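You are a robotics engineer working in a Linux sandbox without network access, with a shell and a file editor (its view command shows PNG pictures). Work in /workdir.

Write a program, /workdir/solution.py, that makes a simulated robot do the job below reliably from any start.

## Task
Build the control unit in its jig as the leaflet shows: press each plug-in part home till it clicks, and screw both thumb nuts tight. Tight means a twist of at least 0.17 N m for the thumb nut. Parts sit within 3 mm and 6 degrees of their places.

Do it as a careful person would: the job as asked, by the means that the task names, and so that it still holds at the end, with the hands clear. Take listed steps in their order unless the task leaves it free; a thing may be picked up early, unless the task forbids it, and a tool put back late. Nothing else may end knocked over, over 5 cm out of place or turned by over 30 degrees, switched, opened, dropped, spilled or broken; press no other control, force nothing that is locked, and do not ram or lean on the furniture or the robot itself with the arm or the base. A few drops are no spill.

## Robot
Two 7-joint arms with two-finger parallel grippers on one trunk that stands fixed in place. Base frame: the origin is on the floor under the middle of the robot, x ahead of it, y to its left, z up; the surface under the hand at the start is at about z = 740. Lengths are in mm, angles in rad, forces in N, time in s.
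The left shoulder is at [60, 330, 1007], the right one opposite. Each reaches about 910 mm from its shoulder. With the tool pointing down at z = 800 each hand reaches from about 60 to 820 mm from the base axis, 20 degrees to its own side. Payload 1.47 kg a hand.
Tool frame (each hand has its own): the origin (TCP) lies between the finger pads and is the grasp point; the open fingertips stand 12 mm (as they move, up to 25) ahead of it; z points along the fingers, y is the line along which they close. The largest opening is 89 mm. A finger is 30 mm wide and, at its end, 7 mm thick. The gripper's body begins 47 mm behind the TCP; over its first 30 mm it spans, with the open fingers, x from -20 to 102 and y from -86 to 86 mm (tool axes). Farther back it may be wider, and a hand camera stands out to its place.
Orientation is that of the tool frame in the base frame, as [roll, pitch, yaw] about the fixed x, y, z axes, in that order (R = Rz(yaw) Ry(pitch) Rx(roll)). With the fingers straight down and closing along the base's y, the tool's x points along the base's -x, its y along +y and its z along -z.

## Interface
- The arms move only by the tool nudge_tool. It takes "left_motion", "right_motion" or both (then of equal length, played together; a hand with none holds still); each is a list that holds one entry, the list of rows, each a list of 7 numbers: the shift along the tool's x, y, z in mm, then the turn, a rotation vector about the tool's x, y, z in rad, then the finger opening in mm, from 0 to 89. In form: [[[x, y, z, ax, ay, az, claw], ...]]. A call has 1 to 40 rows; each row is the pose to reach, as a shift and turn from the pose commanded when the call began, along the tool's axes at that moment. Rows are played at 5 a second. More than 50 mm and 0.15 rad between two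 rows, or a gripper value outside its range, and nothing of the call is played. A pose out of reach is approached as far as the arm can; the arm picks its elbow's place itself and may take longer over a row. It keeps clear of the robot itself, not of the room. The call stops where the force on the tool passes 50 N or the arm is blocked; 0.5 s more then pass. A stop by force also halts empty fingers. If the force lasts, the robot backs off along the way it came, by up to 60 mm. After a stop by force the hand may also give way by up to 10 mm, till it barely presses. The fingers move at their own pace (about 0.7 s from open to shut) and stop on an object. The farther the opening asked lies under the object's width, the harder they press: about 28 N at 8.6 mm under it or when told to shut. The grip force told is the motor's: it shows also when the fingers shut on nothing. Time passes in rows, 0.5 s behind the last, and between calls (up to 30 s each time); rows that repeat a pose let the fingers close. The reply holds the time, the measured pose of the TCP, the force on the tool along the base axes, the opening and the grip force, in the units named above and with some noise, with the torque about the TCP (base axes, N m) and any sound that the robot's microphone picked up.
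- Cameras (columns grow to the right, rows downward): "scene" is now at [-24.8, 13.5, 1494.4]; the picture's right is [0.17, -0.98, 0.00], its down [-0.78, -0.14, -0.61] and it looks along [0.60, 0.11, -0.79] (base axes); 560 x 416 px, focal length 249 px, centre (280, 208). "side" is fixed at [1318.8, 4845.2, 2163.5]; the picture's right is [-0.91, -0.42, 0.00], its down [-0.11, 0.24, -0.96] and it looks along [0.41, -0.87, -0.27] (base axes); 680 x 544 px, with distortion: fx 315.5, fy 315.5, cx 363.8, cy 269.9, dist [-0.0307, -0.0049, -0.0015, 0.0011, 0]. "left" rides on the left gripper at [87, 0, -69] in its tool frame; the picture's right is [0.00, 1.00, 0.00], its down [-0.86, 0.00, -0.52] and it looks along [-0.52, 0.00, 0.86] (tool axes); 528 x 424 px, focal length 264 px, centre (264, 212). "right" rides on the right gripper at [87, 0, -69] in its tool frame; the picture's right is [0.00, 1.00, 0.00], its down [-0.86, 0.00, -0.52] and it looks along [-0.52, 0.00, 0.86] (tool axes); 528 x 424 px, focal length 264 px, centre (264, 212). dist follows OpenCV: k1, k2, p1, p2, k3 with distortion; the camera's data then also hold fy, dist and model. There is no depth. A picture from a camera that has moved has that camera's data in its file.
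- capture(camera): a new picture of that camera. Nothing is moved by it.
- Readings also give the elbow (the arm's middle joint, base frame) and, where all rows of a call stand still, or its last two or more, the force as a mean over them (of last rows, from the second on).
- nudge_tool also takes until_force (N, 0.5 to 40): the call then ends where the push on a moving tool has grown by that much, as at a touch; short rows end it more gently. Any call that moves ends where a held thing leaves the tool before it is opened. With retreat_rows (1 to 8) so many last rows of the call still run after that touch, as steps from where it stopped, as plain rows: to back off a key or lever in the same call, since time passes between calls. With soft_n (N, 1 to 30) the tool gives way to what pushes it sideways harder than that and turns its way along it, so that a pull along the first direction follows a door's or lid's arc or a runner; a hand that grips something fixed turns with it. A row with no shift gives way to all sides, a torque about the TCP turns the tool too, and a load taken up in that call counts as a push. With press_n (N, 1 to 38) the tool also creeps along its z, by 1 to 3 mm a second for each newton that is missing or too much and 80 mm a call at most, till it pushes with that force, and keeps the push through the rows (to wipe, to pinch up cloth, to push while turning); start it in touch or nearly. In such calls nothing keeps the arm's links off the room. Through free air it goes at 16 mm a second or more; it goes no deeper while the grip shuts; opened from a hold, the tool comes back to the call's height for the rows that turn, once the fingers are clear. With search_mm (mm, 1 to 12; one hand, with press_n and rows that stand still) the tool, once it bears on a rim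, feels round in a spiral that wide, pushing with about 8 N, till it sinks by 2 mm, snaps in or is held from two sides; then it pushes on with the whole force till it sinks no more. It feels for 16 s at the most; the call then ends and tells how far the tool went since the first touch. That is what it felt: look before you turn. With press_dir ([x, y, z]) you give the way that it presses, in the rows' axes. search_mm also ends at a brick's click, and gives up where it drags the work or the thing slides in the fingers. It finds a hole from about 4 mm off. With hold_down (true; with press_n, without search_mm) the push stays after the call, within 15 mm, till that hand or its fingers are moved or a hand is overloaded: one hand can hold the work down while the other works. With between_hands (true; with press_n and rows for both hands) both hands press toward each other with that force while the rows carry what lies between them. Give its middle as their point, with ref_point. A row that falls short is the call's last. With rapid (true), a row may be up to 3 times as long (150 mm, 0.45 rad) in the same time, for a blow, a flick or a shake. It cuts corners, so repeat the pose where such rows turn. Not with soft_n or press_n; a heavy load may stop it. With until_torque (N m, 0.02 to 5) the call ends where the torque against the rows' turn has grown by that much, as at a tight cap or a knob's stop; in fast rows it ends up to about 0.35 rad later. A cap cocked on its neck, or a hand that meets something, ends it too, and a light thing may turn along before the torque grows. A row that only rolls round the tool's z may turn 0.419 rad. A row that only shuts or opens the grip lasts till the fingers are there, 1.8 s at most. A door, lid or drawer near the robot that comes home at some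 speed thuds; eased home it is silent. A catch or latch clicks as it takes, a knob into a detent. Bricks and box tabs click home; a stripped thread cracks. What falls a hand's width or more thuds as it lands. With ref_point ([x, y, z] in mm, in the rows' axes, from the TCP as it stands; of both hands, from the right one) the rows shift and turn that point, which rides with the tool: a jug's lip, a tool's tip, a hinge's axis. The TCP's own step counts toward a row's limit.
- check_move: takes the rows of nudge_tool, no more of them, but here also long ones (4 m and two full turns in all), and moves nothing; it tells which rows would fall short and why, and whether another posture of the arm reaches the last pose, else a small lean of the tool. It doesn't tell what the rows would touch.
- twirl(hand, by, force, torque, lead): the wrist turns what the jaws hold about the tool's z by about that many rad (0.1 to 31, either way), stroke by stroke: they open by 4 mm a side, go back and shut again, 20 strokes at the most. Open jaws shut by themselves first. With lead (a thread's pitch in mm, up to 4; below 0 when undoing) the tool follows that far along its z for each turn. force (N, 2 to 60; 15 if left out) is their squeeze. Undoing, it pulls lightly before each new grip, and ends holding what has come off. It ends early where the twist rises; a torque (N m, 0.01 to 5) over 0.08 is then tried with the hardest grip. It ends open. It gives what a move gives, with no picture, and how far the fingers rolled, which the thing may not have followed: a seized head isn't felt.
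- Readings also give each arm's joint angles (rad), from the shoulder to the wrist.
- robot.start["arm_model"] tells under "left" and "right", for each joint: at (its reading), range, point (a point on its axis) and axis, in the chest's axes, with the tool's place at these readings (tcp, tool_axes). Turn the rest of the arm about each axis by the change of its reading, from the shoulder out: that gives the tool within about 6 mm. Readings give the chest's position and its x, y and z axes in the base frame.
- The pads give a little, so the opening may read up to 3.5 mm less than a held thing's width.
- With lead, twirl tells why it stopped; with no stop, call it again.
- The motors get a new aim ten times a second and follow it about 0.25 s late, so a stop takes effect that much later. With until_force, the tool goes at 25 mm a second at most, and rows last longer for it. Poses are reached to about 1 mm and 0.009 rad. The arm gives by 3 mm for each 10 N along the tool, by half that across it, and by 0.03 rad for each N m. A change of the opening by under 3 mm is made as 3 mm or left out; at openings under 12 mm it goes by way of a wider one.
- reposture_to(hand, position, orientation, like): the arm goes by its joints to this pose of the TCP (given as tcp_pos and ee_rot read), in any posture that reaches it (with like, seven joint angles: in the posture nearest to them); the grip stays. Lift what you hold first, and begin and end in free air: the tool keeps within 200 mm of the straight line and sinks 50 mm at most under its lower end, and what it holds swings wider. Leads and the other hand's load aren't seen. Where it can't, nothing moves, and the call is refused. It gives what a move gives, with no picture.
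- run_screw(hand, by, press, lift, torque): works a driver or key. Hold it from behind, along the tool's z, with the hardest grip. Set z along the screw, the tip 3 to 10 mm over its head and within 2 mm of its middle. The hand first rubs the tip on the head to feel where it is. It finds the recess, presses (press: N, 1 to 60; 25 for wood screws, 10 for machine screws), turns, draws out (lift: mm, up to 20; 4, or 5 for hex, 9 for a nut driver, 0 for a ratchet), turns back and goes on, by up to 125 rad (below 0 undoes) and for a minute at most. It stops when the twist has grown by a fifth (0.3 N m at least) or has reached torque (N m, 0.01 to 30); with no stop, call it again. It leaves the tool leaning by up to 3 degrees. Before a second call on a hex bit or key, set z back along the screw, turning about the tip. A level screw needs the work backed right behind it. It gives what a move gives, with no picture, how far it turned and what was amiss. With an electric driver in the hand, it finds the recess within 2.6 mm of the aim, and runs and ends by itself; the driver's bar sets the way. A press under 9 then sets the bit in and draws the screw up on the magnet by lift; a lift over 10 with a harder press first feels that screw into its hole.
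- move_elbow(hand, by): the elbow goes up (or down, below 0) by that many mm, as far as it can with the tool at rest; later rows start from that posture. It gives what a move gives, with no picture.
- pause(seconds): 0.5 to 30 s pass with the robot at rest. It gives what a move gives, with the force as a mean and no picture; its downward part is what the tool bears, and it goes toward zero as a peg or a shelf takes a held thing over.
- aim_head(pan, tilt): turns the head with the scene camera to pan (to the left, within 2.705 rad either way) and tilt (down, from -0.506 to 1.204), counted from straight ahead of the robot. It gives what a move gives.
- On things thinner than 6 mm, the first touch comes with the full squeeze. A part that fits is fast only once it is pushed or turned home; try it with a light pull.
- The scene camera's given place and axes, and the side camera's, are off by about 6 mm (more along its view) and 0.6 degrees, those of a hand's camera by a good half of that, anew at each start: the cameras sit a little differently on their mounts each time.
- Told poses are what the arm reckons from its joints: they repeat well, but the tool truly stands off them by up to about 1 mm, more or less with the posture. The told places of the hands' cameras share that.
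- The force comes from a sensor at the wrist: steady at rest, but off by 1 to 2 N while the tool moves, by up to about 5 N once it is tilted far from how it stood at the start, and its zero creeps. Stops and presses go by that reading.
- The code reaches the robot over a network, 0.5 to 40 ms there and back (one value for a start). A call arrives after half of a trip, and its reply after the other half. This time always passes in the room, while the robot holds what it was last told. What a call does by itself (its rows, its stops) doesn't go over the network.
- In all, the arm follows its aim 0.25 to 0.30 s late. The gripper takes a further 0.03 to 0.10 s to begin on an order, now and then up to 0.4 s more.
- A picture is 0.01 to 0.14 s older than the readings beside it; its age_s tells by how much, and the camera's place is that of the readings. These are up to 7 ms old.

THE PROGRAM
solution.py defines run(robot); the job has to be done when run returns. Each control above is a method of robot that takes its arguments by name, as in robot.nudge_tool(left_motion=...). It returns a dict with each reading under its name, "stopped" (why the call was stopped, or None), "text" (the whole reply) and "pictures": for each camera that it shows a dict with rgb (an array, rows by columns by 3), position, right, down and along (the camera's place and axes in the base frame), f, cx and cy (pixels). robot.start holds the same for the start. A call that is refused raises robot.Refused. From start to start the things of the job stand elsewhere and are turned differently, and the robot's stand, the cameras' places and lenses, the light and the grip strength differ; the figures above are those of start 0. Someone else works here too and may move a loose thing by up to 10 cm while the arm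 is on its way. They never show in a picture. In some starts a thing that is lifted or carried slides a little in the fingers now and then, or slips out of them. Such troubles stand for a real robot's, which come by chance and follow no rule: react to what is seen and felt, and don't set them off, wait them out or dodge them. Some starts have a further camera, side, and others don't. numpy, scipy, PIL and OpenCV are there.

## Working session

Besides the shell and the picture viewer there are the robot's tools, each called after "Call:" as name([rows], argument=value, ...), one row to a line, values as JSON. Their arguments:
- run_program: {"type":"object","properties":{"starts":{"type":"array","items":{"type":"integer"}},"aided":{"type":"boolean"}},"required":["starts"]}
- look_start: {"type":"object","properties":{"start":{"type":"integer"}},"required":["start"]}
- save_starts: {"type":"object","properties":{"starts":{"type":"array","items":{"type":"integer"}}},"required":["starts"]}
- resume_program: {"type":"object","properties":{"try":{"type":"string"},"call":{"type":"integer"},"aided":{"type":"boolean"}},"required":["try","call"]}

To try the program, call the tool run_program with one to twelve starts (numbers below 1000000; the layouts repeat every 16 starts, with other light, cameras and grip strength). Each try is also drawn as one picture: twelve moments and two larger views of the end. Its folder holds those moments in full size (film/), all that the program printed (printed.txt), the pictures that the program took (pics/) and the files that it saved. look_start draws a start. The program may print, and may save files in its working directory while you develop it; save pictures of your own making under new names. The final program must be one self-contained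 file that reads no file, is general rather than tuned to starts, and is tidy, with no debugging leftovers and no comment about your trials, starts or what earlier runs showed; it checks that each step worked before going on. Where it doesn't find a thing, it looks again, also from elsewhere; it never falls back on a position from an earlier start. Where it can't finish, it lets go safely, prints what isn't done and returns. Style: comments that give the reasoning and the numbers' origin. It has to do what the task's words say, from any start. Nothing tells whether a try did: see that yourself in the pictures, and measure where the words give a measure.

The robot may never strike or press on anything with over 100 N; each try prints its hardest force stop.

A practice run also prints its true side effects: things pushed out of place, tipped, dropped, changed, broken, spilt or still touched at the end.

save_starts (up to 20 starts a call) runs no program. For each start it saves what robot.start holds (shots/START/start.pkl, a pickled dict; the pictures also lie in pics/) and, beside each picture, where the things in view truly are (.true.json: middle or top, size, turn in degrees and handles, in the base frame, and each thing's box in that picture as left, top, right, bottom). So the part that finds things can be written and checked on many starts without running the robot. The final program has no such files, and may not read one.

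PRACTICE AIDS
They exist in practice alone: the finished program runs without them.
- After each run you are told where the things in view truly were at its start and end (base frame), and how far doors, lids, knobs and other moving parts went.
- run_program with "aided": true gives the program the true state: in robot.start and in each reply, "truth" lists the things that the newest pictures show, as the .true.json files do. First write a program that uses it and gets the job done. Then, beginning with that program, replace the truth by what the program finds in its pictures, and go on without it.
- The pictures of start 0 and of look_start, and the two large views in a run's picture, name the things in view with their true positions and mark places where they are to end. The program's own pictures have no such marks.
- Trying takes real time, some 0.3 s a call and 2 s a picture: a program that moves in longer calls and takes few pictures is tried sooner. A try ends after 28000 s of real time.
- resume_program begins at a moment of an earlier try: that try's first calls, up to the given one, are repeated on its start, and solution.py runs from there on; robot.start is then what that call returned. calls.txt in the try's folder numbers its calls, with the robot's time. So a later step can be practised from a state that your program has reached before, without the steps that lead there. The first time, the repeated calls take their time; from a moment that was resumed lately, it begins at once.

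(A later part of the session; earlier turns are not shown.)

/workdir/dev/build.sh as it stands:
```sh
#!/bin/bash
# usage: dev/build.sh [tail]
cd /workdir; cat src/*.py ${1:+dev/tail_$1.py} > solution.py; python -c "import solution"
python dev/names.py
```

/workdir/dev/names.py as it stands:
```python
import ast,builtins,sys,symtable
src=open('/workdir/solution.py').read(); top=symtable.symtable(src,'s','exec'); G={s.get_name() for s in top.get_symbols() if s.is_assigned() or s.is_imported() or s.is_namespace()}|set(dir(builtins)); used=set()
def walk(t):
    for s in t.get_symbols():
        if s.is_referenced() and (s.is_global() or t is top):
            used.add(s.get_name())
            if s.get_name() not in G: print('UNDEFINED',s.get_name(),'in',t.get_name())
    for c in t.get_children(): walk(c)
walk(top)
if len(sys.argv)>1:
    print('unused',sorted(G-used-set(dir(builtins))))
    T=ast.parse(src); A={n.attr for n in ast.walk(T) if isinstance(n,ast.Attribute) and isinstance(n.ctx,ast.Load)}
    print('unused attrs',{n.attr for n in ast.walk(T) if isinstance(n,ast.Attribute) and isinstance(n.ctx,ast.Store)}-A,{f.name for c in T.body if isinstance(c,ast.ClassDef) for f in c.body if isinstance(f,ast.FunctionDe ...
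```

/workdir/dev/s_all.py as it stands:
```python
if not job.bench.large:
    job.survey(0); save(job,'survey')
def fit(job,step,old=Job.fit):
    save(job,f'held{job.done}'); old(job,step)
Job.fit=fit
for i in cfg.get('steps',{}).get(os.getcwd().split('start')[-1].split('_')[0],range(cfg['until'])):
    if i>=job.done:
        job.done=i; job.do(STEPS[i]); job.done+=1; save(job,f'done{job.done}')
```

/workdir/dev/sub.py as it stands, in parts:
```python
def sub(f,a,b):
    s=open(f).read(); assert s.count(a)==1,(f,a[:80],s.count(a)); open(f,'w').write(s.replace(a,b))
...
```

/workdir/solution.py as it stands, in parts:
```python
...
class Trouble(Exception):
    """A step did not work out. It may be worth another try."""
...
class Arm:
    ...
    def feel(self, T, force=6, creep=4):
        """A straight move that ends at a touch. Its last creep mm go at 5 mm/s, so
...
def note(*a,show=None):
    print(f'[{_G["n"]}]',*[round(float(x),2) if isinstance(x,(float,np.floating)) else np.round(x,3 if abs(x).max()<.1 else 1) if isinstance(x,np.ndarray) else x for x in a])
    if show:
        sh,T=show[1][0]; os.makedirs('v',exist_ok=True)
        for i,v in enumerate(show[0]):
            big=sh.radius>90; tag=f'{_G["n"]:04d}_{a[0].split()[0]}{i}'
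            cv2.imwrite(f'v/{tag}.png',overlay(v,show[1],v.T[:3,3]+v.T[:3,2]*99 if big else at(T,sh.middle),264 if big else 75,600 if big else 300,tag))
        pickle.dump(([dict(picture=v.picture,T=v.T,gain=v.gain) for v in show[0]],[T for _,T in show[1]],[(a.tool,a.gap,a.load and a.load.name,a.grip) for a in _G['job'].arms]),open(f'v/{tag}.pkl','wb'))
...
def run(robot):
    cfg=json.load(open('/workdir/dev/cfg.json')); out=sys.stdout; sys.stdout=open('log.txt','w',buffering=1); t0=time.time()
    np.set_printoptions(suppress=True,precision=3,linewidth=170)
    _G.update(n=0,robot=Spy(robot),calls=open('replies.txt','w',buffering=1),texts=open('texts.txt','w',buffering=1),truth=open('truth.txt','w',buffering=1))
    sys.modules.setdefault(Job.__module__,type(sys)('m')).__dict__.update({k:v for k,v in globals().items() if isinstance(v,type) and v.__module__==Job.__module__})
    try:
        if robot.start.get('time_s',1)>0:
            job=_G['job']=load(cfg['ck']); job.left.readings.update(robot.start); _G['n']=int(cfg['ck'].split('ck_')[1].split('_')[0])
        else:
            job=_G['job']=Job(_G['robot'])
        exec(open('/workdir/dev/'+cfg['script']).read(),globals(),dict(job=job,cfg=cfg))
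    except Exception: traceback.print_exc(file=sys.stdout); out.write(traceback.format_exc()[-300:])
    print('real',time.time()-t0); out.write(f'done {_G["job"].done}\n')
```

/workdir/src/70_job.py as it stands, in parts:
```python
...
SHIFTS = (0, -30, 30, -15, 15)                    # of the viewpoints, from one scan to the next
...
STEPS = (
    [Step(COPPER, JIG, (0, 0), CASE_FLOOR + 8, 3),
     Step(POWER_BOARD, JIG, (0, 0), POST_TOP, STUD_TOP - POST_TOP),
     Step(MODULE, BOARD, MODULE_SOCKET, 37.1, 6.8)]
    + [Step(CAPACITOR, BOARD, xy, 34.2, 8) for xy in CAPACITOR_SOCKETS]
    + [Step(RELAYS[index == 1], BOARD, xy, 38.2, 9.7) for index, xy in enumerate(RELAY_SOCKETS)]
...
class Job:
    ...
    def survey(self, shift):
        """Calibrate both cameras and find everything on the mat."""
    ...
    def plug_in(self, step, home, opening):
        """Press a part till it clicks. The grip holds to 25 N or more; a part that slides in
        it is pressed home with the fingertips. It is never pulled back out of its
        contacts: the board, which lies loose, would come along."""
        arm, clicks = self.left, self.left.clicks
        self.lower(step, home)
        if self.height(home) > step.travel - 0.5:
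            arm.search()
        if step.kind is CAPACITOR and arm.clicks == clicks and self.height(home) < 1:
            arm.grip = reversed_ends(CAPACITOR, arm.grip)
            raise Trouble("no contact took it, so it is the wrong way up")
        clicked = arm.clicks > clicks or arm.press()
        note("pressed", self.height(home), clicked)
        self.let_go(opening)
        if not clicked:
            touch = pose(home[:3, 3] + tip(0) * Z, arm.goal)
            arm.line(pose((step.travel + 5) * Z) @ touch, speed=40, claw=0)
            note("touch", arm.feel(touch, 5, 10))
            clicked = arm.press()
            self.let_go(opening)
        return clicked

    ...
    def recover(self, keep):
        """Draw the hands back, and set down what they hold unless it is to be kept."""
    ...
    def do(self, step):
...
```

```bash
cd /workdir; cat src/50_arm.py; cat src/60_grasp.py
```

```text
# ---------------------------------------------------------------------------
# Moving an arm.
# ---------------------------------------------------------------------------
HAND_SHADE = 0.25                                 # the share of the light that gets under a hand
EASY_REACH = 520                                  # from the shoulder, with the elbow near square


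class Trouble(Exception):
    """A step did not work out. It may be worth another try."""


def way(A, B, speed):
    """Rows for the straight way from A to B, at 5 rows a second."""
    distance, angle = apart(A, B)
    count = int(max(5 * distance / speed, angle / 0.14)) + 1
    return [between(A, B, (row + 1) / count) for row in range(count)]


class Chain:
    """An arm's joints, from the model that the robot gives of it."""

    def __init__(self, model, chest):
        self.zero = np.array(model["at"])
        self.points = at(chest, model["point"])
        self.axes = unit(np.array(model["axis"]) @ chest[:3, :3].T)
        x, _, z = np.array(model["tool_axes"])
        self.tool = chest @ pose(model["tcp"], frame(x, z))
        self.shoulder = self.points[0]
        # Leave room for small moves, and keep the elbow bent: it is straight at 0.4.
        self.low, self.high = np.transpose(model["range"]) + [[0.12], [-0.12]]
        self.low[3] = 0.76

    def forward(self, joints):
        T, axes, points = np.eye(4), [], []
        for axis, point, angle in zip(self.axes, self.points, joints - self.zero):
            axes.append(T[:3, :3] @ axis)
            points.append(at(T, point))
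            T = T @ about(point, turn(axis * angle))
        return T @ self.tool, np.array(axes), np.array(points)

    def refine(self, T, joints):
        """Damped Newton steps from these joints to the pose; None if it isn't reached.
        The upper arm rolls only where nothing else helps, so the elbow stays up."""
        ease = np.array([1, 1, 0.15, 1, 1, 1, 1.0])
        for _ in range(40):
            now, axes, points = self.forward(joints)
            error = np.r_[(T[:3, 3] - now[:3, 3]) / 300, rotvec(T @ inv(now))]
            if abs(error).max() < 3e-4:
                return joints
            slopes = np.c_[np.cross(axes, now[:3, 3] - points) / 300, axes].T
            free = ease
            for _ in range(2):
                eased = slopes * free
                step = free * (eased.T @ np.linalg.solve(eased @ eased.T + 1e-4 * np.eye(6), error))
                free = ease * np.where(step > 0, joints < self.high, joints > self.low)
            joints = np.clip(joints + step / max(1, 2 * abs(step).max()), self.low, self.high)
        return None

    def solve(self, T):
        """Joints for this pose with the arm in an upright plane, or None."""
        if norm(at(T, [0, 0, -247]) - self.shoulder) > 720:      # wrist beyond the links' lengths
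            return None
        joints = np.array([heading(T[:3, 3] - self.shoulder) * self.axes[0, 2], 0.2, 0, 1.8, 0, 1.2, 0])
        now, axes, _ = self.forward(joints)
        roll = rotvec(align(T[:3, 2], now[:3, 2]) @ T[:3, :3] @ now[:3, :3].T) @ axes[6]
        for last in [roll] + [roll - np.sign(roll) * 2 * np.pi] * int(abs(roll) > 2):
            found = self.refine(T, np.clip([*joints[:6], last], self.low, self.high))
            if found is not None and abs(found[2]) < 0.9:
                return found
        return None


class Arm:
    """One arm with its gripper and camera. All poses are in the base frame."""

    def __init__(self, robot, name, readings, bench):
        self.robot, self.name, self.readings, self.bench = robot, name, readings, bench
        chest = pose(readings["chest position"], np.transpose(readings["chest axes"]))
        self.chain = Chain(readings["arm_model"][name], chest)
        self.side = np.sign(self.chain.shoulder[1])
        self.other, self.parked, self.clicks = None, False, 0
        self.mount, self.gain = CAMERA, np.full(3, 1 / 160)
        # The tool's pose as told with a picture is the steadier one; fix leads to it.
        self.fix = np.zeros(3)
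        self.aim, self.claw = self.told, 89.0     # what was last commanded
        self.load, self.grip = None, None         # the kind held, and its pose in the tool frame

    def reading(self, what):
        return np.array(self.readings[f"{self.name}_{what}"], float)

    @property
    def told(self):
        R = Rotation.from_euler("xyz", self.reading("ee_rot")).as_matrix()
        return pose(self.reading("tcp_pos"), R)

    @property
    def tool(self):
        return pose(self.fix) @ self.told

    @property
    def goal(self):
        return pose(self.fix) @ self.aim

    @property
    def gap(self):
        return max(0.0, float(self.reading("finger_gap")))

    def reaches(self, T):
        return self.chain.solve(T) is not None

    def call(self, control, **arguments):
        try:
            reply = getattr(self.robot, control)(**arguments)
        except self.robot.Refused as refusal:
            raise Trouble(f"{control} was refused: {refusal}") from None
        self.readings.update(reply)
        self.clicks += any(sound in str(reply.get("heard")) for sound in ("snap", "click"))
        return reply

    def bodies(self):
        return [(fingers(self.gap), self.tool), (knuckles(self.gap), self.tool)]

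    def look(self, shade=1.0):
        picture = self.call("capture", camera=self.name)["pictures"][self.name]
        camera = pose(picture["position"], frame(picture["right"], picture["along"]))
        self.fix = (camera @ inv(CAMERA) - self.told)[:3, 3]
        return View(picture, self.tool @ self.mount, self.bodies(), self.gain, shade)

    def calibrate(self, views):
        """Find how the camera sits on its mount from where it sees its own fingers,
        and its colour cast from the mat. Returns the views, corrected."""
        self.gain = balance(views)
        own = [View(view.picture, self.mount, [(knuckles(self.gap), np.eye(4))], self.gain)
               for view in views]
        # The fingers say little about the camera's pitch; square_up finds that.
        fit = Fit(fingers(self.gap), np.eye(4), own, (9, 9, 9, 0.005, 1e-5, 0.005),
                  (14, 10, 6, 4, 2, 1.5))
        change = inv(self.mount) @ inv(fit.T) @ self.mount
        self.mount = self.mount @ change
        return [view.remounted(change, self.gain) for view in views]

    def square_up(self, shape, T, views):
        """Find how the camera is turned, from a fixed thing seen with the wrist turned
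        three ways. It is turned about the fingertips, which so stay where they were seen."""
        yaw, extra = heading(T[:3, 3] - self.chain.shoulder), []
        for swing in (-1.6, 0, 1.6):
            self.go(pose(T[:3, 3] + 125 * Z, down(yaw + swing)))
            extra.append(self.look())
        hinge, change, moved = at(inv(self.mount), 10 * Z), np.eye(4), np.zeros(9)
        for reach in (7, 5, 3, 2, 1.5):
            rows = []
            for view in (view.remounted(change, self.gain) for view in extra):
                slopes, *rest = edge_rows(shape, T, view, T[:3, 3], reach, 4, True)
                turning = slopes[:, 3:] + np.cross(T[:3, 3] - at(view.T, hinge), slopes[:, :3])
                rows.append((np.c_[slopes, -turning @ view.T[:3, :3]], *rest))
            step = robust_step(rows, reach, (5, 5, 5, 0.001, 0.001, 0.05, 0.01, 0.01, 2e-4), moved)[0]
            moved += step
            T = pose(step[:3]) @ about(T[:3, 3], turn(step[3:6])) @ T
            change = change @ about(hinge, turn(step[6:]))
        self.mount, T[2, 3] = self.mount @ change, self.bench.table
        return T, [view.remounted(change, self.gain) for view in views + extra]

    def play(self, poses, claw=None, **options):
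        """Send the tool through these poses, one row each."""
        self.claw = self.claw if claw is None else float(np.clip(claw, 0, 89))
        steps = [inv(self.goal) @ T for T in poses]
        rows = [np.r_[step[:3, 3], rotvec(step), self.claw].tolist() for step in steps]
        reply = self.call("nudge_tool", **{f"{self.name}_motion": [rows]}, **options)
        self.aim, self.parked = self.aim @ steps[-1], False
        if reply["stopped"] or np.greater(apart(self.aim, self.told), (1.5, 0.015)).any():
            self.aim = self.told                  # the next rows count from where it got to
        return reply

    def line(self, *targets, speed=150, claw=None):
        """Straight moves through free air."""
        poses = [T for leg in zip((self.goal, *targets), targets) for T in way(*leg, speed)]
        for first in range(0, len(poses), 40):
            self.check(self.play(poses[first:first + 40], claw))

    def feel(self, T, force=6, creep=4):
        """A straight move that ends at a touch. Its last creep mm go at 5 mm/s, so
        that the arm's lag adds only some 4 N. Returns how far it fell short."""
        distance = apart(self.goal, T)[0]
        left = np.arange(min(creep, int(distance)), -1, -1.0)
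        count = min(int((distance - left[0]) / 5) + 1, 40 - len(left))
        left = np.r_[np.linspace(distance, left[0], count + 1)[1:-1], left]
        poses = [between(T, self.goal, share) for share in left / max(distance, 1e-6)]
        stopped = self.play(poses, until_force=force)["stopped"]
        return apart(self.tool, T)[0] if stopped else 0.0

    def back_off(self, distance, speed=60):
        self.line(self.goal @ pose([0, 0, -distance]), speed=speed)

    def take(self, kind, T):
        """Shut the fingers on a part at pose T; returns whether they hold it. They press
        hardest from 8.6 mm under its width on, and the pads give by up to 3.5 mm."""
        opening, grip = self.claw, squared(kind, inv(self.tool) @ T)
        self.play([self.goal], kind.width(grip) - 10)
        if not -3.6 < self.gap - kind.width(grip) < 1.5:
            self.release(opening)
            return False
        self.load, self.grip = kind, grip
        return True

    @property
    def empty(self):
        return self.gap < self.claw + 2

    def check_load(self):
        if self.empty:
            raise Trouble(f"the {self.load.name} slipped out of the {self.name} hand")

    def regard(self, views):
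        """See how the load lies in the fingers now. One camera can't tell a slide along
        its line of sight, so a slide is taken to go mostly along the fingers, as weight
        and pushes do."""
        kind = self.load
        views = [view.moved(self.mount @ inv(view.T)) for view in views]
        slack = (2, 0.3, 2, 0.02, 0.05, 0.02) if kind.large else (0.3, 0.03, 1, 0.001, 0.03, 0.001)
        found = []
        for slide in (0, 3, -3, 6, -6, 9):
            found.append(Sighting(kind, pose(slide * Z) @ self.grip, views, slack,
                                  (9, 6, 4, 2, 1.5)[0 if kind.large else 2:], creases=True))
            found[-1].rating -= 0.003 * abs(slide)
        held = best_of(found)
        note("held", kind.name, np.array([f.rating for f in found]) * 10, at(held.T, kind.top) - at(self.grip, kind.top), rotvec(held.T @ inv(self.grip)))
        self.grip = held.T

    def bear(self, force, shift=0 * Z, **options):
        """Push straight down, shifting the aim at the pace at which the force changes."""
        poses = [pose(shift * (1 - 0.5 ** row)) @ self.goal for row in range(1, 9)]
        self.play(poses, press_n=force, press_dir=(-self.goal[2, :3]).tolist(), **options)
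        self.aim = self.told
        note("bear", force, options, self.reading("contact_force"), self.tool[:3, 3], self.clicks)

    def press(self):
        """Push down harder and harder till it clicks, then ease off; returns whether it did.
        Under the push the arm yields outward by 0.26 mm/N (measured), which would jam a
        plug, so the aim moves in by as much, and gives way to what side force is left."""
        inward = towards(heading(self.chain.shoulder - self.tool[:3, 3]))
        clicks, idle, shifts = self.clicks, self.reading("contact_force"), []
        for last, force in itertools.pairwise((0, 10, 18, 24, 29, 34, 38, 38)):
            sideways = (self.reading("contact_force") - idle) * [1, 1, 0]
            shifts.append(0.26 * (force - last) * inward + 0.3 * sideways)
            self.bear(force, shifts[-1])
            if self.clicks > clicks or self.reading("contact_force")[2] < force - 4:
                break                             # home, or sliding in the fingers
        self.bear(1, -sum(shifts))
        return self.clicks > clicks

    def search(self):
        """Feel round for the way down."""
        self.bear(9, search_mm=3)
        self.bear(1)

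    def release(self, opening):
        self.play([self.goal], opening)
        self.load = None

    def check(self, reply):
        if reply["stopped"]:
            raise Trouble(f"the {self.name} arm stopped: {reply['stopped']}")

    def clear(self, poses, margin):
        """Whether the hand and its load keep this far from everything at all poses."""
        room = self.bench.room()
        bodies = [(hand_hull(round(self.gap)), np.eye(4))]
        bodies.append((self.load.shape, self.grip) if self.load else (hand_hull(89), np.eye(4)))
        return all(room.clearance(shape, T @ place, margin) >= margin
                   for T in poses for shape, place in bodies)

    def raised(self, T, height):
        """The pose above T, drawn in toward the shoulder as far as the reach asks."""
        inward = towards(heading(self.chain.shoulder - T[:3, 3]))
        rise = max(0.0, self.bench.table + height - T[2, 3])
        for pull in range(0, 200, 15):
            above = pose(rise * Z + pull * inward) @ T
            if self.reaches(above):
                return above
        return pose(rise * Z) @ T

    def swing(self, T, joints, splits=2):
        """Go by the joints; where the robot finds no way, in two halves."""
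        told = pose(-self.fix) @ T
        try:
            reply = self.call("reposture_to", hand=self.name, position=told[:3, 3].tolist(),
                              orientation=Rotation.from_matrix(told[:3, :3]).as_euler("xyz").tolist(),
                              like=joints.tolist())
        except Trouble:
            if not splits:
                raise
            halfway = (self.reading("joint angles") + joints) / 2
            self.swing(pose(20 * Z) @ self.chain.forward(halfway)[0], halfway, splits - 1)
            self.swing(T, joints, splits - 1)
        else:
            self.aim, self.parked = self.told if reply["stopped"] else told, False
            self.check(reply)

    def go(self, T, claw=None, alone=True):
        """To any pose in free air: straight if it is near, else up, over and down.
        Nothing on the bench overhangs, so the ways up and down are free."""
        joints, now = self.chain.solve(T), self.reading("joint angles")
        if joints is None:
            raise Trouble(f"{T[:3, 3].round()} is out of the {self.name} arm's reach")
        if alone:
            self.other.park()
        if abs(joints - now).max() > 0.9 or not self.clear(way(self.goal, T, 75)[:-1], 6):
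            for height in (170, 240, 330):        # over the studs ... over the leaflet
                ends = self.raised(self.goal, height), self.raised(T, height)
                first, last = self.chain.refine(ends[0], now), self.chain.refine(ends[1], joints)
                if last is None:
                    continue
                path = np.linspace(now if first is None else first, last, 16)[1:-1]
                if self.clear([self.chain.forward(step)[0] for step in path], 12):
                    break
            else:
                raise Trouble(f"the {self.name} arm has no free way to {T[:3, 3].round()}")
            if apart(self.goal, ends[0])[0] > 3:
                self.line(ends[0])
            self.swing(ends[1], last)
        self.line(T, T, claw=claw)                # the second row lets the arm come to rest
        if np.greater(apart(self.tool, T), (1.5, 0.015)).any():
            self.line(T)

    def approach(self, T, claw=None, alone=True):
        """Come to T from the side, with one picture there and one at T. The arm's posture
        is nearly the same in both, so they tell well where things are from the tool."""
        above = T @ pose(-35 * Z)
        for side in (-50 * X, 55 * Y, -55 * Y, 0 * X):
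            aside = above @ pose(side)
            if self.reaches(aside) and self.clear(way(above, aside, 60), 8):
                break
        self.go(aside, claw, alone)
        first = self.look(HAND_SHADE)
        self.line(above, T, T, speed=100)
        return [first, self.look(HAND_SHADE)]

    def park(self):
        """Out to its own side, high and near the trunk."""
        if not self.parked:
            self.go(pose([300, self.side * 480, 1000], down(0)), alone=False)
            self.parked = True

    def viewpoint(self, xy, height):
        """A free pose with the camera over xy, looking nearly straight down."""
        yaw = heading(xy[:2] - self.chain.shoulder[:2])
        for pull, rise in sorted(itertools.product(range(175, -151, -25), (0, 25, 50, 100)), key=norm):
            R = down(yaw, 0.35 + pull / 400)
            eye = [*xy[:2], self.bench.table + height + rise] - pull * towards(yaw)
            T = pose(eye - R @ CAMERA[:3, 3], R)
            if self.reaches(T) and self.clear([T], 15):
                return T
        raise Trouble(f"the {self.name} camera can't get over {np.round(xy[:2])}")

    def look_down(self, xy, height):
        self.go(self.viewpoint(np.asarray(xy, float), height), None if self.load else 80)
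        return self.look()


# ---------------------------------------------------------------------------
# Choosing a grasp. A part is fitted from a TOP grasp. One that lies is taken by a
# SIDE grasp, which leaves its top free for the other hand. Where neither can be
# had, ANY grasp serves to move it to a better place.
# ---------------------------------------------------------------------------
TOP, SIDE, ANY = "top", "side", "any"
AXES = (X, Y, Z, -X, -Y, -Z)
SQUARE = [frame(x, z) for x in AXES for z in AXES if x @ z == 0]
PITCHES = np.radians([0, 15, -15, 30, -30, 45, -45])
FINGER_EDGE = 15.7                                # half a finger's width


@functools.lru_cache(256)
def sweep(width, opening):
    """The room that the fingers pass through as they shut."""
    end, inner, solids = max(tip(width), tip(opening)), width / 2 + 1, []
    for wide, thick, short in ((31.4, 7.6, 0), (15, 14.6, 9)):
        outer = opening / 2 + thick
        solids += [(None, box(0, side * (inner + outer) / 2, wide, outer - inner, -20, end - short))
                   for side in SIDES]
    return Shape(solids)


def hand_fits(room, tool, width, opening):
    """Whether the hand has room to open and shut there."""
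    return (room.clearance(sweep(width, opening), tool, 0.4) >= 0.4
            and room.clearance(hand_hull(round(opening), False), tool, 3) >= 3)


class Grasp:
    """The tool's pose on a part at pose T, the part's width there and the opening to come with."""

    def __init__(self, kind, T, tool, width, play, cost):
        self.kind, self.T, self.tool, self.grip = kind, T, tool, inv(tool) @ T
        self.width, self.opening, self.cost = width, min(width + 2 * play, 89), cost


def twins(kind, T):
    """The poses in which a part looks as it does at T and offers other grasps."""
    found = [T] + [T @ about(kind.shape.middle, turn(np.pi * X))] * kind.two_way
    if not kind.round:
        return found
    if abs(T[2, 2]) < 0.7:
        return [pose(twin[:3, 3], frame(Z, twin[:3, 2])) for twin in found]
    return [twin @ spin(step * np.pi / 12 * Z) for twin in found for step in range(6)]


@functools.lru_cache(None)
def holds(kind, square, use):
    """The ways to lay the fingers on a part, with the tool's axes along SQUARE[square]
    of the part's. Each is a cost, a pitch and the pose of the fingertips' middle, as
    seen from the middle of the part's body."""
    x_up, y_up, z_up = SQUARE[square][2].round()
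    half = abs(SQUARE[square].T @ kind.body) / 2
    # Shift and depth place the tips' middle or, in a pitched grasp, their lower corner.
    pitches, shifts = PITCHES, np.arange(-18, 19, 3)
    depths = half[2] - np.array([0.45, 1.2, 2.2, 3.5, 5, 6.5, 8.5, 11, 14, 18, 22])
    if use == TOP and z_up < 0:
        depths = kind.bite * np.array([1, 0.85, 0.7, 0.55]) - half[2]
        if not kind.large:
            pitches, shifts = [0], [0] if kind is NUT else [0, 4, -4, 8, -8]
    elif use == SIDE and x_up < 0:
        pitches, shifts = [0], [FINGER_EDGE + kind.bite + 1 - half[0]]
    elif use != ANY:
        return []
    # The pads meet a face of the body, or only a line: a cylinder's flank, a blade's end.
    face, margin, risk = half * [1, 0, 1], 0.0, 0.0
    if kind.round and not y_up:
        face, margin = half * abs(np.array([x_up, 0, z_up])), 1.5
    elif kind.round:
        face = 0.75 * face
    elif y_up and kind is not COPPER:
        face, margin, risk = half * X, 0.4, 4.0   # so squeezed, a part tends to spring out
    face = np.array(list(itertools.product(np.linspace(-0.9, 0.9, 9), [0], np.linspace(-0.9, 0.9, 9)))) * face
    found = []
    for pitch, shift, depth in itertools.product(pitches, shifts, depths[depths < 9]):
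        tips = pose([shift, 0, depth], turn(pitch * Y)) @ pose(np.sign(pitch) * FINGER_EDGE * X)
        x, _, z = at(inv(tips), face).T           # the pads end 1 mm short of the finger's edges
        covered = (abs(x) < FINGER_EDGE - 1 - margin) & (z < -1 - margin)
        if covered.mean() >= 0.09:
            cost = 2 * abs(pitch) - np.log(covered.mean()) + abs(face[covered, 0].mean()) / 6
            found.append((cost + abs(shift) / 20 + risk, pitch, tips))
    return found


def plan_grasp(arm, kind, T, use, room, accept=lambda grasp: True):
    """The best grasp that the arm reaches and has room for, or None. Steep, square, deep
    and centred grasps with much play beside the part come first. A skewed grasp
    leaves it to the shutting fingers to turn the part."""
    outward, choices, settings = towards(heading(T[:3, 3] - arm.chain.shoulder)), [], []
    skews = (0, 0.3, -0.3, 0.6, -0.6) if use == ANY else (0,)
    for twin, square, skew in itertools.product(twins(kind, T), range(len(SQUARE)), skews):
        R = SQUARE[square] @ turn(skew * Z)
        anchor = twin @ pose(kind.top - Z * kind.body[2] / 2, R)
        if anchor[2, 2] > -0.65 or skew and kind.round and abs(R[2, 2]) > 0.5:
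            continue
        width = abs(R[:, 1]) @ kind.body
        if use == ANY:
            across = at(inv(anchor) @ twin, kind.shape.points)[:, 1]
            width, anchor = np.ptp(across).round(1), anchor @ pose(Y * (across.min() + across.max()) / 2)
        cost = 8 * (1 + anchor[2, 2]) + 7 * abs(skew) - 0.2 * anchor[:3, 0] @ outward
        choices += [(cost + extra + 8 / play, len(settings), pitch, tips, play)
                    for extra, pitch, tips in holds(kind, square, use) for play in (7, 4.5, 2.5, 1.5)]
        settings.append((twin, anchor, width))
    close, ruled_out = room.around(at(T, kind.top), 55 + kind.body.max()), set()
    for cost, setting, pitch, tips, play in sorted(choices, key=lambda choice: choice[0]):
        if (setting, pitch) in ruled_out:
            continue
        twin, anchor, width = settings[setting]
        tool = anchor @ tips @ pose(-tip(width) * Z)
        if close.clearance(sweep(width, width + 2 * play), tool, 0.4) >= 0.4:
            grasp = Grasp(kind, twin, tool, width, play, cost)
            if (hand_fits(room, tool, width, grasp.opening) and arm.reaches(tool)
                    and arm.reaches(tool @ pose(-65 * Z)) and accept(grasp)):
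                return grasp
            ruled_out.add((setting, pitch))
    return None
```

```bash
cd /workdir; cat src/00_head.py src/20_models.py src/40_bench.py
```

```text
"""Build the control unit in its jig."""
import copy
import functools
import itertools

import cv2
import numpy as np
from scipy.spatial import ConvexHull
from scipy.spatial.transform import Rotation


# ---------------------------------------------------------------------------
# The gripper, in its tool frame.
# ---------------------------------------------------------------------------
CAMERA = pose([87, 0, -69], Rotation.from_euler("xyz", [-0.5435, 0, np.pi / 2]).as_matrix())


def tip(gap):
    """How far the fingertips stand ahead of the TCP; they swing on 55 mm links."""
    return np.sqrt(55 ** 2 - (gap / 2 - 9) ** 2) - 29.8


def finger_plate(y0, y1, width, back, front, corner):
    rim = [(side * (width / 2 - corner * (1 - np.cos(a))), front - corner * (1 - np.sin(a)))
           for side in (-1, 1) for a in (0, np.pi / 4, np.pi / 2)]
    rim += [(-width / 2, back), (width / 2, back)]
    return np.array([(x, y, z) for x, z in rim for y in (y0, y1)])


@functools.lru_cache(64)
def fingers(gap):
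    """Pad, plate and rib of both fingers, as measured in close pictures. They
    touch things 1.6 mm sooner than they seem to."""
    end, y = tip(gap) - 1.6, gap / 2 - 0.1
    layers = ((0, 1.9, 29.3, 1.0, 3), (1.9, 6.9, 31.4, 0, 3), (6.9, 13.9, 15, 8.1, 4.6))
    return Shape([("black", finger_plate(side * (y + inner), side * (y + outer), width,
                                         end - 44, end - short, corner))
                  for side in (-1, 1) for inner, outer, width, short, corner in layers])


@functools.lru_cache(64)
def knuckles(gap):
    """Blocks around all that lies between the fingers and the gripper's body."""
    return Shape([(None, box(0, 0, 36, 172, -80, -42))]
                 + [(None, np.vstack([box(0, side * (gap / 2 + 15), 33, 30, -47, tip(gap) - 37),
                                      box(0, side * 47, 36, 78, -80, -37)])) for side in (-1, 1)])


@functools.lru_cache(256)
def hand_hull(gap, with_fingers=True):
    """The room that the hand takes."""
    end = tip(gap)
    layers = [(33, 20, 38)] + [(31.4, 7, 0), (15, 14, 9)] * with_fingers
    solids = [box(0, side * (gap + thick) / 2, width, thick, -47, end - short)
              for side in (-1, 1) for width, thick, short in layers]
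    solids += [np.vstack([box(0, 0, 16, gap + 40, -47, end - 36),
                          box(0, 0, 36, 125 + gap / 2, -80, -45)]),
               np.vstack([box(0, 0, 40, 110, -50, -47), box(0, 0, 80, 130, -150, -85)]),
               box(61, 0, 82, 46, -100, -47),     # the camera and its bracket
               rod(0, 0, 100, -300, -150, sides=8)]
    return Shape([(None, corners) for corners in solids])


# ---------------------------------------------------------------------------
# The things of the job. All sizes were measured in calibrated pictures from
# several sides. The unit's frame has x to the right as seen from its labelled
# front, y to its back and z up.
# ---------------------------------------------------------------------------
SIDES = (-1, 1)
STUDS = [(-84, 5), (84, 5)]
RELAY_SOCKETS = [(-67.5, 48), (-22.5, 48), (22.5, 48), (67.5, 48)]
FUSE_SOCKETS = [(-77.8, -42.2), (-51.2, -42.2), (-24.6, -42.2), (2, -42.2)]
LINK_SOCKETS = [(40, -42.4), (76, -42.4)]
CAPACITOR_SOCKETS = [(-55.4, 2), (-27.6, 2)]
MODULE_SOCKET = (46, 2)
TRANSFORMER = (2.4, 2)
CASE_FLOOR, POST_TOP, CASE_RIM, STUD_TOP = 12, 20, 26, 75

JIG = Shape(
    [("grey", box(0, 0, 252, 195.5, 0, 8)), ("grey", box(0, 0, 206, 150, 8, CASE_FLOOR)),
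     ("label", box(0, -91, 68.5, 11.2, 7.5, 8.1))]
    + [("grey", box(s * 103.3, 0, 3, 154, 8, CASE_RIM)) for s in SIDES]
    + [("grey", box(0, s * 75.5, 209.6, 3, 8, CASE_RIM)) for s in SIDES]
    + [("post", rod(s * x, y, 14, CASE_FLOOR, POST_TOP)) for s in SIDES
       for x, y in ((88, 50), (88, -50), (30, 50), (30, -50), STUDS[1])]
    + [("steel", rod(x, y, 4.8, POST_TOP, STUD_TOP, 1, 8)) for x, y in STUDS]
    + [("black", box(s * 50, -82.5, 33.5, 11, 11.5, 25.3, 1)) for s in SIDES]
    + [("stop", box(s * 109.3, t * 70.5, 6.6, 30, 8, 16)) for s in SIDES for t in SIDES]
    + [("stop", box(s * 97.6, t * 82.2, 30, 6.6, 8, 16)) for s in SIDES for t in SIDES]
    + [("nest", box(s * 21.8, t * 12.8, 2, 10, CASE_FLOOR, 15)) for s in SIDES for t in SIDES]
    + [("nest", box(s * 17.8, t * 16.8, 10, 2, CASE_FLOOR, 15)) for s in SIDES for t in SIDES])

TRAY = Shape(
    [("grey", box(0, 0, 260, 240, 0, 6)), ("label", box(0, -111.5, 68.5, 11.2, 5.5, 6.1))]
    + [("holder", box(x, 29, 30, 30, 6, 17.3)) for x in (-90, -30, 30, 90)]
    + [("holder", box(x, -30.5, 15.5, 33.3, 6, 16.3)) for x in (-100, -50)]
    + [("holder", box(x, -85, 7.4, 22.2, 6, 13.7)) for x in (-105, -65, -25, 15)]
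    + [("holder", box(80, -85, 43.7, 9, 6, 13.7))]
    + [("holder", rod(x, 89, 4, 6, 20, sides=8)) for x in (-105, -65)])

# An A3 sheet that leans back; its frame lies in the middle of its lower edge.
SHEET = pose([0, 0, 4], turn(X * np.radians(60.5)))
LEAFLET = Shape([("grey", at(SHEET, box(0, 149.5, 420, 299, -2, 0)))])

BOARD = Shape(
    [("board", box(0, 0, 195.4, 137.4, 0, 2.2)),
     ("dark", box(*TRANSFORMER, 22.5, 22, 2.2, 21.5)),
     ("yellow", box(*TRANSFORMER, 24.2, 12.1, 3, 24.4)),
     ("dark", box(*MODULE_SOCKET, 43.6, 9.8, 2.2, 10.1))]
    + [("white", box(x, y, 29.7, 30.2, 2.2, 13.2)) for x, y in RELAY_SOCKETS]
    + [("white", rod(x, y, 23.8, 2.2, 10.2)) for x, y in CAPACITOR_SOCKETS]
    + [("dark", box(x, y, 7.4, 22.3, 2.2, 10.1)) for x, y in FUSE_SOCKETS]
    + [("dark", box(x, y, 15.7, 33.3, 2.2, 12)) for x, y in LINK_SOCKETS]
    + [("gold", rod(x, y, 9, 1.5, 2.25)) for x, y in STUDS])

COVER = Shape(
    [("black", box(0, 0, 209.6, 153.4, 0, 41.2)), ("black", box(0, 5, 80, 15, 41.2, 57.5)),
     ("white", box(0, -44, 90.3, 30.2, 40.5, 41.3)), ("yellow", box(0, -68, 180, 6.6, 40.5, 41.3))]
    + [("hole", rod(x, y, 6.7, 40.5, 41.25)) for x, y in STUDS])

# How a small part can rest. Its frame lies in the middle of its top, z up.
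UPRIGHT, X_UP, Y_UP, OVERTURNED = (turn(axis * np.pi / 2) for axis in (0 * X, -Y, X, 2 * X))


class Kind:
    """A sort of part. body is the box (x, y, height) that fingers may take it by,
    top the middle of that box's top, and bite how far down they take it to fit it.
    rests holds its usual ways to lie, rare the others."""

    def __init__(self, name, count, shape, body, bite, rests=(), rare=(), round_=False,
                 two_way=False, top=(0, 0, 0)):
        self.name, self.count, self.shape, self.bite = name, count, shape, bite
        self.body, self.top = np.array(body, float), np.array(top, float)
        self.rests, self.rare, self.round, self.two_way = list(rests), list(rare), round_, two_way
        self.colour, self.height = shape.colours[0], top[2] - shape.low[2]
        self.large = shape.radius > 100

    def width(self, grip):
        """How wide it is between the fingers, at this pose in the tool frame."""
        if self.large:
            return abs(grip[1, :3]).round() @ self.body
        return np.ptp(self.shape.points @ grip[1, :3]).round(1)


def fuse(colour):
    solids = [(colour, box(0, 0, 4.9, 18.9, -2, 0, 0.4)),
              (colour, box(0, 0, 4.5, 18.6, -12.4, -1, 0.4))]
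    solids += [("tin", box(0, s * 4.65, 0.8, 5.2, -19, -12.4, 0.3)) for s in SIDES]
    return Kind(colour + " fuse", 1, Shape(solids), (4.8, 18.8, 12.4), 6.2,
                [X_UP], [UPRIGHT, Y_UP, OVERTURNED])


def relay(colour, count):
    solids = [(colour, box(0, 0, 27.8, 27.8, -25, 0, 1.6))]
    solids += [("yellow", box(s * 8.1, 0, 1.3, 18.4, -34.7, -25, 0.3)) for s in SIDES]
    return Kind(colour + " relay", count, Shape(solids), (28, 28, 25), 10,
                [X_UP, Y_UP], [UPRIGHT, OVERTURNED])


FUSES = [fuse(colour) for colour in ("yellow", "red", "green", "blue")]
RELAYS = BLACK_RELAY, ORANGE_RELAY = relay("black", 3), relay("orange", 1)
COPPER = Kind("copper block", 1, Shape([("orange", box(0, 0, 40, 30, -8, 0, 0.6))]),
              (40, 30, 8), 4.4, [UPRIGHT], [X_UP, Y_UP], two_way=True)
MODULE = Kind("logic module", 1,
              Shape([("purple", box(0, 0, 39.6, 9, -27, 0, 1.5)),
                     ("yellow", box(0, 0, 34, 1.6, -33.8, -27, 0.5)),
                     ("label", box(0, 0, 29.3, 9.1, -19.3, -4.7))]),
              (40, 9, 27), 13, [Y_UP], [UPRIGHT, X_UP, OVERTURNED])
CAPACITOR = Kind("capacitor", 2,
                 Shape([("blue", rod(0, 0, 17.6, -32, 0, 1)), ("tin", rod(0, 0, 14, -1, 0.1))]),
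                 (18, 18, 32), 15, [X_UP, UPRIGHT], [OVERTURNED], round_=True)
LINK = Kind("bus link", 2,
            Shape([("orange", box(0, 0, 8.4, 30.5, -12.1, -2.2, 0.5)),
                   ("white", box(0, 0, 12.1, 21, -13, 0, 1.5))]
                  + [("orange", box(0, s * 13.1, 6.5, 1.2, -21.9, -12.1, 0.3)) for s in SIDES]),
            (12, 30.5, 12.5), 6.2, [X_UP], [UPRIGHT, OVERTURNED, Y_UP])
SPACER = Kind("spacer", 2,
              Shape([("white", rod(0, 0, 14, -42, 0)), ("hole", rod(0, 0, 5.6, -42.05, 0.05))]),
              (14, 14, 42), 18, [UPRIGHT, X_UP], round_=True, two_way=True)
NUT = Kind("thumb nut", 2,
           Shape([("yellow", rod(0, 0, 24.4, -14, 0)), ("hole", rod(0, 0, 5, -14.05, 0.05))]),
           (24.4, 24.4, 14), 10, [UPRIGHT], [X_UP], round_=True, two_way=True)
PLUGS = [MODULE, CAPACITOR, *RELAYS, *FUSES, LINK]
KINDS = [MODULE, BLACK_RELAY, ORANGE_RELAY, COPPER, CAPACITOR, NUT, LINK, *FUSES, SPACER]

# The board is taken by its transformer, the cover by its handle.
POWER_BOARD = Kind("power board", 1, BOARD, (24, 24, 22), 18, top=(*TRANSFORMER, 24.4))
UNIT_COVER = Kind("cover", 1, COVER, (80, 15, 16), 13.5, top=(0, 5, 57.5))


# ---------------------------------------------------------------------------
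# What is known of the bench.
# ---------------------------------------------------------------------------
LOOK_ALIKES = {"black": ("dark", "hole"), "yellow": ("gold", "stop")}
LEAST_RATING, SURE_RATING = 0.28, 0.6
MAT_AREA = (250, -480), (950, 850)                # opposite corners, as are the next two
WORK_AREA = (280, -440), (900, 480)               # the mat, as far as the hands reach over it
BEHIND_WORK = (680, -200), (960, 500)


class Room:
    """The table and the bodies on it, as something to keep clear of."""

    def __init__(self, points, table):
        self.points, self.table = points[np.argsort(points[:, 2])], table
        self.heights = self.points[:, 2].copy()

    def around(self, point, radius):
        return Room(self.points[norm(self.points - point) < radius], self.table)

    def clearance(self, shape, T, limit):
        corners = at(T, shape.points)
        low, high = corners.min(0) - limit, corners.max(0) + limit
        points = self.points[np.searchsorted(self.heights, low[2]):]
        points = points[((points > low) & (points < high)).all(1)]
        return min(corners[:, 2].min() - self.table, shape.distance(at(inv(T), points), limit))


class Bench:
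    def __init__(self):
        self.table = 740.0
        self.large = {}                           # shape: pose
        self.fitted = []                          # (shape, pose) of the small parts in the unit
        self.loose = []                           # sightings of the others
        self.empty_places = []                    # where the fingers have shut on nothing
        self.rim = None                           # the lines that bound the mat

    def bodies(self):
        return [*self.large.items(), *self.fitted]

    def wanted(self, kind):
        return kind.count - sum(shape is kind.shape for shape, _ in self.fitted)

    def known(self, kind):
        """The loose parts of a kind, as many as are still to be fitted, surest first."""
        parts = [part for part in self.loose if part.kind is kind]
        return sorted(parts, key=lambda part: -part.rating)[:self.wanted(kind)]

    def remember(self, part):
        if part.kind.large:
            self.large[part.kind.shape] = part.T
        else:
            self.loose.append(part)

    def forget(self, part):
        self.large.pop(part.kind.shape, None)
        self.loose = [other for other in self.loose if other is not part]

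    def settle(self, shape, fit):
        """Note where a large thing stands on the table, if the fit is good enough."""
        note("settle", fit and fit.support, fit and fit.T[:3, 3])
        if fit and fit.support > 0.13:
            self.large[shape] = pose([*fit.T[:2, 3], self.table], fit.T)
            return True
        return False

    def seek(self, shape, views, area):
        """Find a large thing. The jig and the tray face the robot; the others lie any way."""
        yaws = np.radians(range(-120, -59, 6) if shape in (JIG, TRAY) else range(0, 360, 6))
        height = 41 if shape is COVER else 8      # of most of what shows from above
        return self.settle(shape, find_large(shape, views, Plan(*area, 4), self.table, height, yaws))

    def room(self):
        bodies = self.bodies() + [(part.kind.shape, part.T) for part in self.loose]
        return Room(np.vstack([np.zeros((0, 3))] + [at(T, shape.skin) for shape, T in bodies]), self.table)

    def floors(self, xy):
        """The heights of the table and the large things round about a place."""
        around = np.vstack([rod(*xy[:2], size, self.table, self.table) for size in (16, 30, 44)])
        eye, tops = around.mean(0) + 1000 * Z, np.zeros(len(around))
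        for shape, T in self.bodies():
            depth = shape.cast(at(inv(T), eye), (around - eye) @ T[:3, :3])[0]
            tops = np.maximum(tops, 1000 * (1 - depth))
        return self.table + tops

    def explained(self, colours=None):
        """The solids of these colours (None: of all) in the large and the fitted things,
        the leaflet with its drawings, and the loose parts that are beyond doubt."""
        sure = [(part.kind.shape, part.T) for part in self.loose if part.rating > SURE_RATING]
        return [at(T, corners) for shape, T in sure for corners in shape.corners] + [
            at(T, corners) for shape, T in self.bodies()
            for colour, corners in zip(shape.colours, shape.corners)
            if (not colours or colour in colours or shape is LEAFLET) and corners is not TRAY.corners[0]]

    def spots(self, kind, views, plan):
        """Places where the kind's colour gathers and nothing known explains it."""
        if kind is SPACER:
            return self.spacer_spots(views, plan)
        found = plan.colour(views, self.table + 3 + kind.body.min() / 2, kind.colour, 0,
                            self.explained({kind.colour, *LOOK_ALIKES.get(kind.colour, ())}))
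        size = np.sqrt(np.sort(kind.body)[1:].prod())
        share = plan.blur(found, 0.6 * size) * self.on_mat(plan.xy)
        # A link shows only thin strips of copper, so little has to be enough.
        return plan.peaks(share, 0.025, size)[:kind.count + 3]

    def spacer_spots(self, views, plan):
        """A spacer has the tray's colour. One that stands is known by its bore, one
        that lies by edges that nothing known explains."""
        hidden = self.explained() + list(at(self.large[TRAY], TRAY.edges[TRAY.owners == 0, :2]))
        bores = plan.blend(views, self.table + SPACER.height + 3, lambda view, points:
                           cv2.dilate(view.bores(points), np.ones((5, 5))), self.explained({"board", "post"}))
        edges = plan.blend(views, self.table + 10, lambda view, points:
                           sample(view.edges, view.pixels(points)), hidden)
        inside = self.on_mat(plan.xy, 12)
        return (plan.peaks(plan.blur(bores, 2) * inside, 0.15, 14)[:8]
                + plan.peaks(plan.blur(edges, 8) * inside, 0.15, 30)[:4])

    def take_stock(self, view_sets, plan):
        """Renew what is known of the loose parts within the plan, large ones first.
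        Each set of views is of one camera; a part is fitted in the set that sees it best."""
        def seen(kind, xy):
            point, parts = np.array([*xy, self.table + 10]), []
            for chosen in sorted((best_views(own, point, 3) for own in view_sets),
                                 key=lambda best: sum(norm(view.T[:3, 3] - point) - 600 for view in best[:2])):
                if chosen and all(part.rating < SURE_RATING for part in parts):
                    part = sight(kind, xy, self.floors(xy), chosen)
                    # One view is easier to satisfy, and each empty grasp there raises doubt.
                    doubts = sum(norm(part.middle - place) < 15 for place in self.empty_places)
                    part.rating -= 0.12 * (len(chosen) == 1) + 0.04 * doubts
                    if (part.rating > LEAST_RATING and self.on_mat(part.middle[:2], -10)
                            and best_views(chosen, part.middle, 1, 15)):
                        parts.append(part)
            return parts

        views, found = [view for own in view_sets for view in own], []
        elsewhere = [part for part in self.loose if not plan.holds(part.middle)]
        self.loose = list(elsewhere)
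        for kind in KINDS:
            if self.wanted(kind):
                spots = [xy for xy in self.spots(kind, views, plan) if not self.on_leaflet(xy)]
                found += [part for xy in spots for part in seen(kind, xy)]
                # Where two claim a place, the larger has the edge: it explains more.
                found.sort(key=lambda part: -part.rating - part.kind.shape.radius / 55)
                self.loose = []
                for part in found + elsewhere:
                    if not any(map(part.overlaps, self.loose)):
                        self.loose.append(part)
        self.loose = [part for part in self.loose if part.rating > SURE_RATING or part in self.known(part.kind)]

    def free_places(self):
        """Points on the mat or the tray with even ground for a part and room for the fingers."""
        plan, points = Plan(*WORK_AREA, 8), self.room().points
        cells = np.round((points[:, :2] - plan.xy[0, 0]) / plan.cell).astype(int)
        inside = ((cells >= 0) & (cells < plan.xy.shape[:2])).all(1)
        tops = np.full(plan.xy.shape[:2], self.table)
        np.maximum.at(tops, tuple(cells[inside].T), points[inside, 2])
        part, hand = (cv2.getStructuringElement(cv2.MORPH_ELLIPSE, (size, size)) for size in (7, 9))
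        free = (cv2.dilate(tops, hand) - cv2.erode(tops, part) < 1) & (tops < self.table + 7)
        return plan.points(tops)[free & self.on_mat(plan.xy, 55)]

    def on_leaflet(self, xy):
        place = at(inv(self.large[LEAFLET]), [*xy, self.table])
        return abs(place[0]) < LEAFLET.high[0] and place[1] > 0

    def on_mat(self, xy, margin=0):
        return (xy @ self.rim[:, :2].T + self.rim[:, 2]).max(-1) < -margin

    def find_mat(self, views):
        plan = Plan(*MAT_AREA, 4)
        mat = cv2.erode(plan.colour(views, self.table, "mat"), np.ones((3, 3))) > 0.3
        _, labels, stats, _ = cv2.connectedComponentsWithStats(mat.astype(np.uint8))
        large = stats[labels, cv2.CC_STAT_AREA] * plan.cell ** 2 > 100 ** 2
        self.rim = ConvexHull(plan.xy[mat & large]).equations
```

```bash
cd /workdir; cat >> src/70_job.py <<'EOF'

    def work(self):
        for shift in SHIFTS:
            try:
                self.survey(shift)
                break
            except Trouble as trouble:
                print(f"survey: {trouble}")
        else:
            raise Trouble("the things of the job weren't found")
        # The leaflet's steps are numbered, so one that fails ends the job.
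        for step in STEPS:
            self.do(step)
            self.done += 1

    def stand_clear(self):
        """Set down whatever is still held and take both hands away."""
        for action in (lambda: self.recover(keep=False), self.left.park, self.right.park):
            try:
                action()
            except Trouble as trouble:
                print(f"standing clear: {trouble}")


def run(robot):
    job = Job(robot)
    try:
        job.work()
        print("The control unit is built.")
    except Trouble as trouble:
        print(f"Stopped, as {trouble}.")
        print("Not fitted:", ", ".join(step.kind.name for step in STEPS[job.done:]))
    finally:
        job.stand_clear()
EOF
cat > dev/final.sh <<'EOF'
#!/bin/bash
# final build: no note() lines
cd /workdir; cat src/*.py | grep -v '^\s*note(' > solution.py; python -c "import solution"; grep -n 'note(' solution.py; awk 'length>110{print FILENAME": "FNR": "length}' solution.py; wc -l solution.py
EOF
chmod +x dev/final.sh
python - <<'EOF'
import sys; sys.path.insert(0,'/workdir/dev')
from sub import *
sub('/workdir/src/70_job.py','            note("touch", arm.feel(touch, 5, 10))\n','            arm.feel(touch, 5, 10)\n')
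EOF
cat dev/sub.py; grep -n 'note(' src/*.py | cut -c1-110
cat >> dev/s_all.py <<'EOF'
job.stand_clear()
EOF
echo '{"script":"s_all.py","until":20}' > dev/cfg.json; dev/build.sh dev; df -h /workdir | tail -1; du -sh runs
```

```text
def sub(f,a,b):
    s=open(f).read(); assert s.count(a)==1,(f,a[:80],s.count(a)); open(f,'w').write(s.replace(a,b))
def cut(f,a,b,new):
    s=open(f).read(); assert s.count(a)==1,(f,a,s.count(a)); i=s.index(a); k=s.index(b,i+1) if b else len(s); open(f,'w').write(s[:i]+new+s[k:])
src/40_bench.py:63:        note("settle", fit and fit.support, fit and fit.T[:3, 3])
src/50_arm.py:228:        note("held", kind.name, np.array([f.rating for f in found]) * 10, at(held.T, kind.to
src/50_arm.py:236:        note("bear", force, options, self.reading("contact_force"), self.tool[:3, 3], self.c
src/70_job.py:187:        note("take", kind.name, arm.name, "cost", grasp.cost, "rating", seen.rating, "moved"
src/70_job.py:202:        note("grip", at(arm.grip, kind.top) - at(grasp.grip, kind.top), arm.gap)
src/70_job.py:246:        note("set down", kind.name, rest[:3, 3])
src/70_job.py:298:        note("refit", fit.support, (fit.T - bench.large[shape])[:3, 3], rotvec(fit.T @ inv(b
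src/70_job.py:316:        note("base", show=(views[1:], [(step.kind.shape, arm.tool @ arm.grip), (step.base, b
src/70_job.py:326:        note("lowered", arm.tool[:3, 3] - tool[:3, 3])
src/70_job.py:349:        note("pressed", self.height(home), clicked)
src/70_job.py:365:            note("searched", (self.left.tool @ self.left.grip - home)[:3, 3])
src/70_job.py:378:            note("searched", (self.left.tool @ self.left.grip - home)[:3, 3])
src/70_job.py:388:            note("twirled", (arm.tool - tool)[:3, 3], reply["fingers rolled"], stop, reply.g
src/70_job.py:405:        note("after", kind.name, seen.rating, (seen.T - home)[:3, 3], show=(views, [(kind.sh
/dev/vda        252G  3.1G   79G   4% /
1.7G	runs
```

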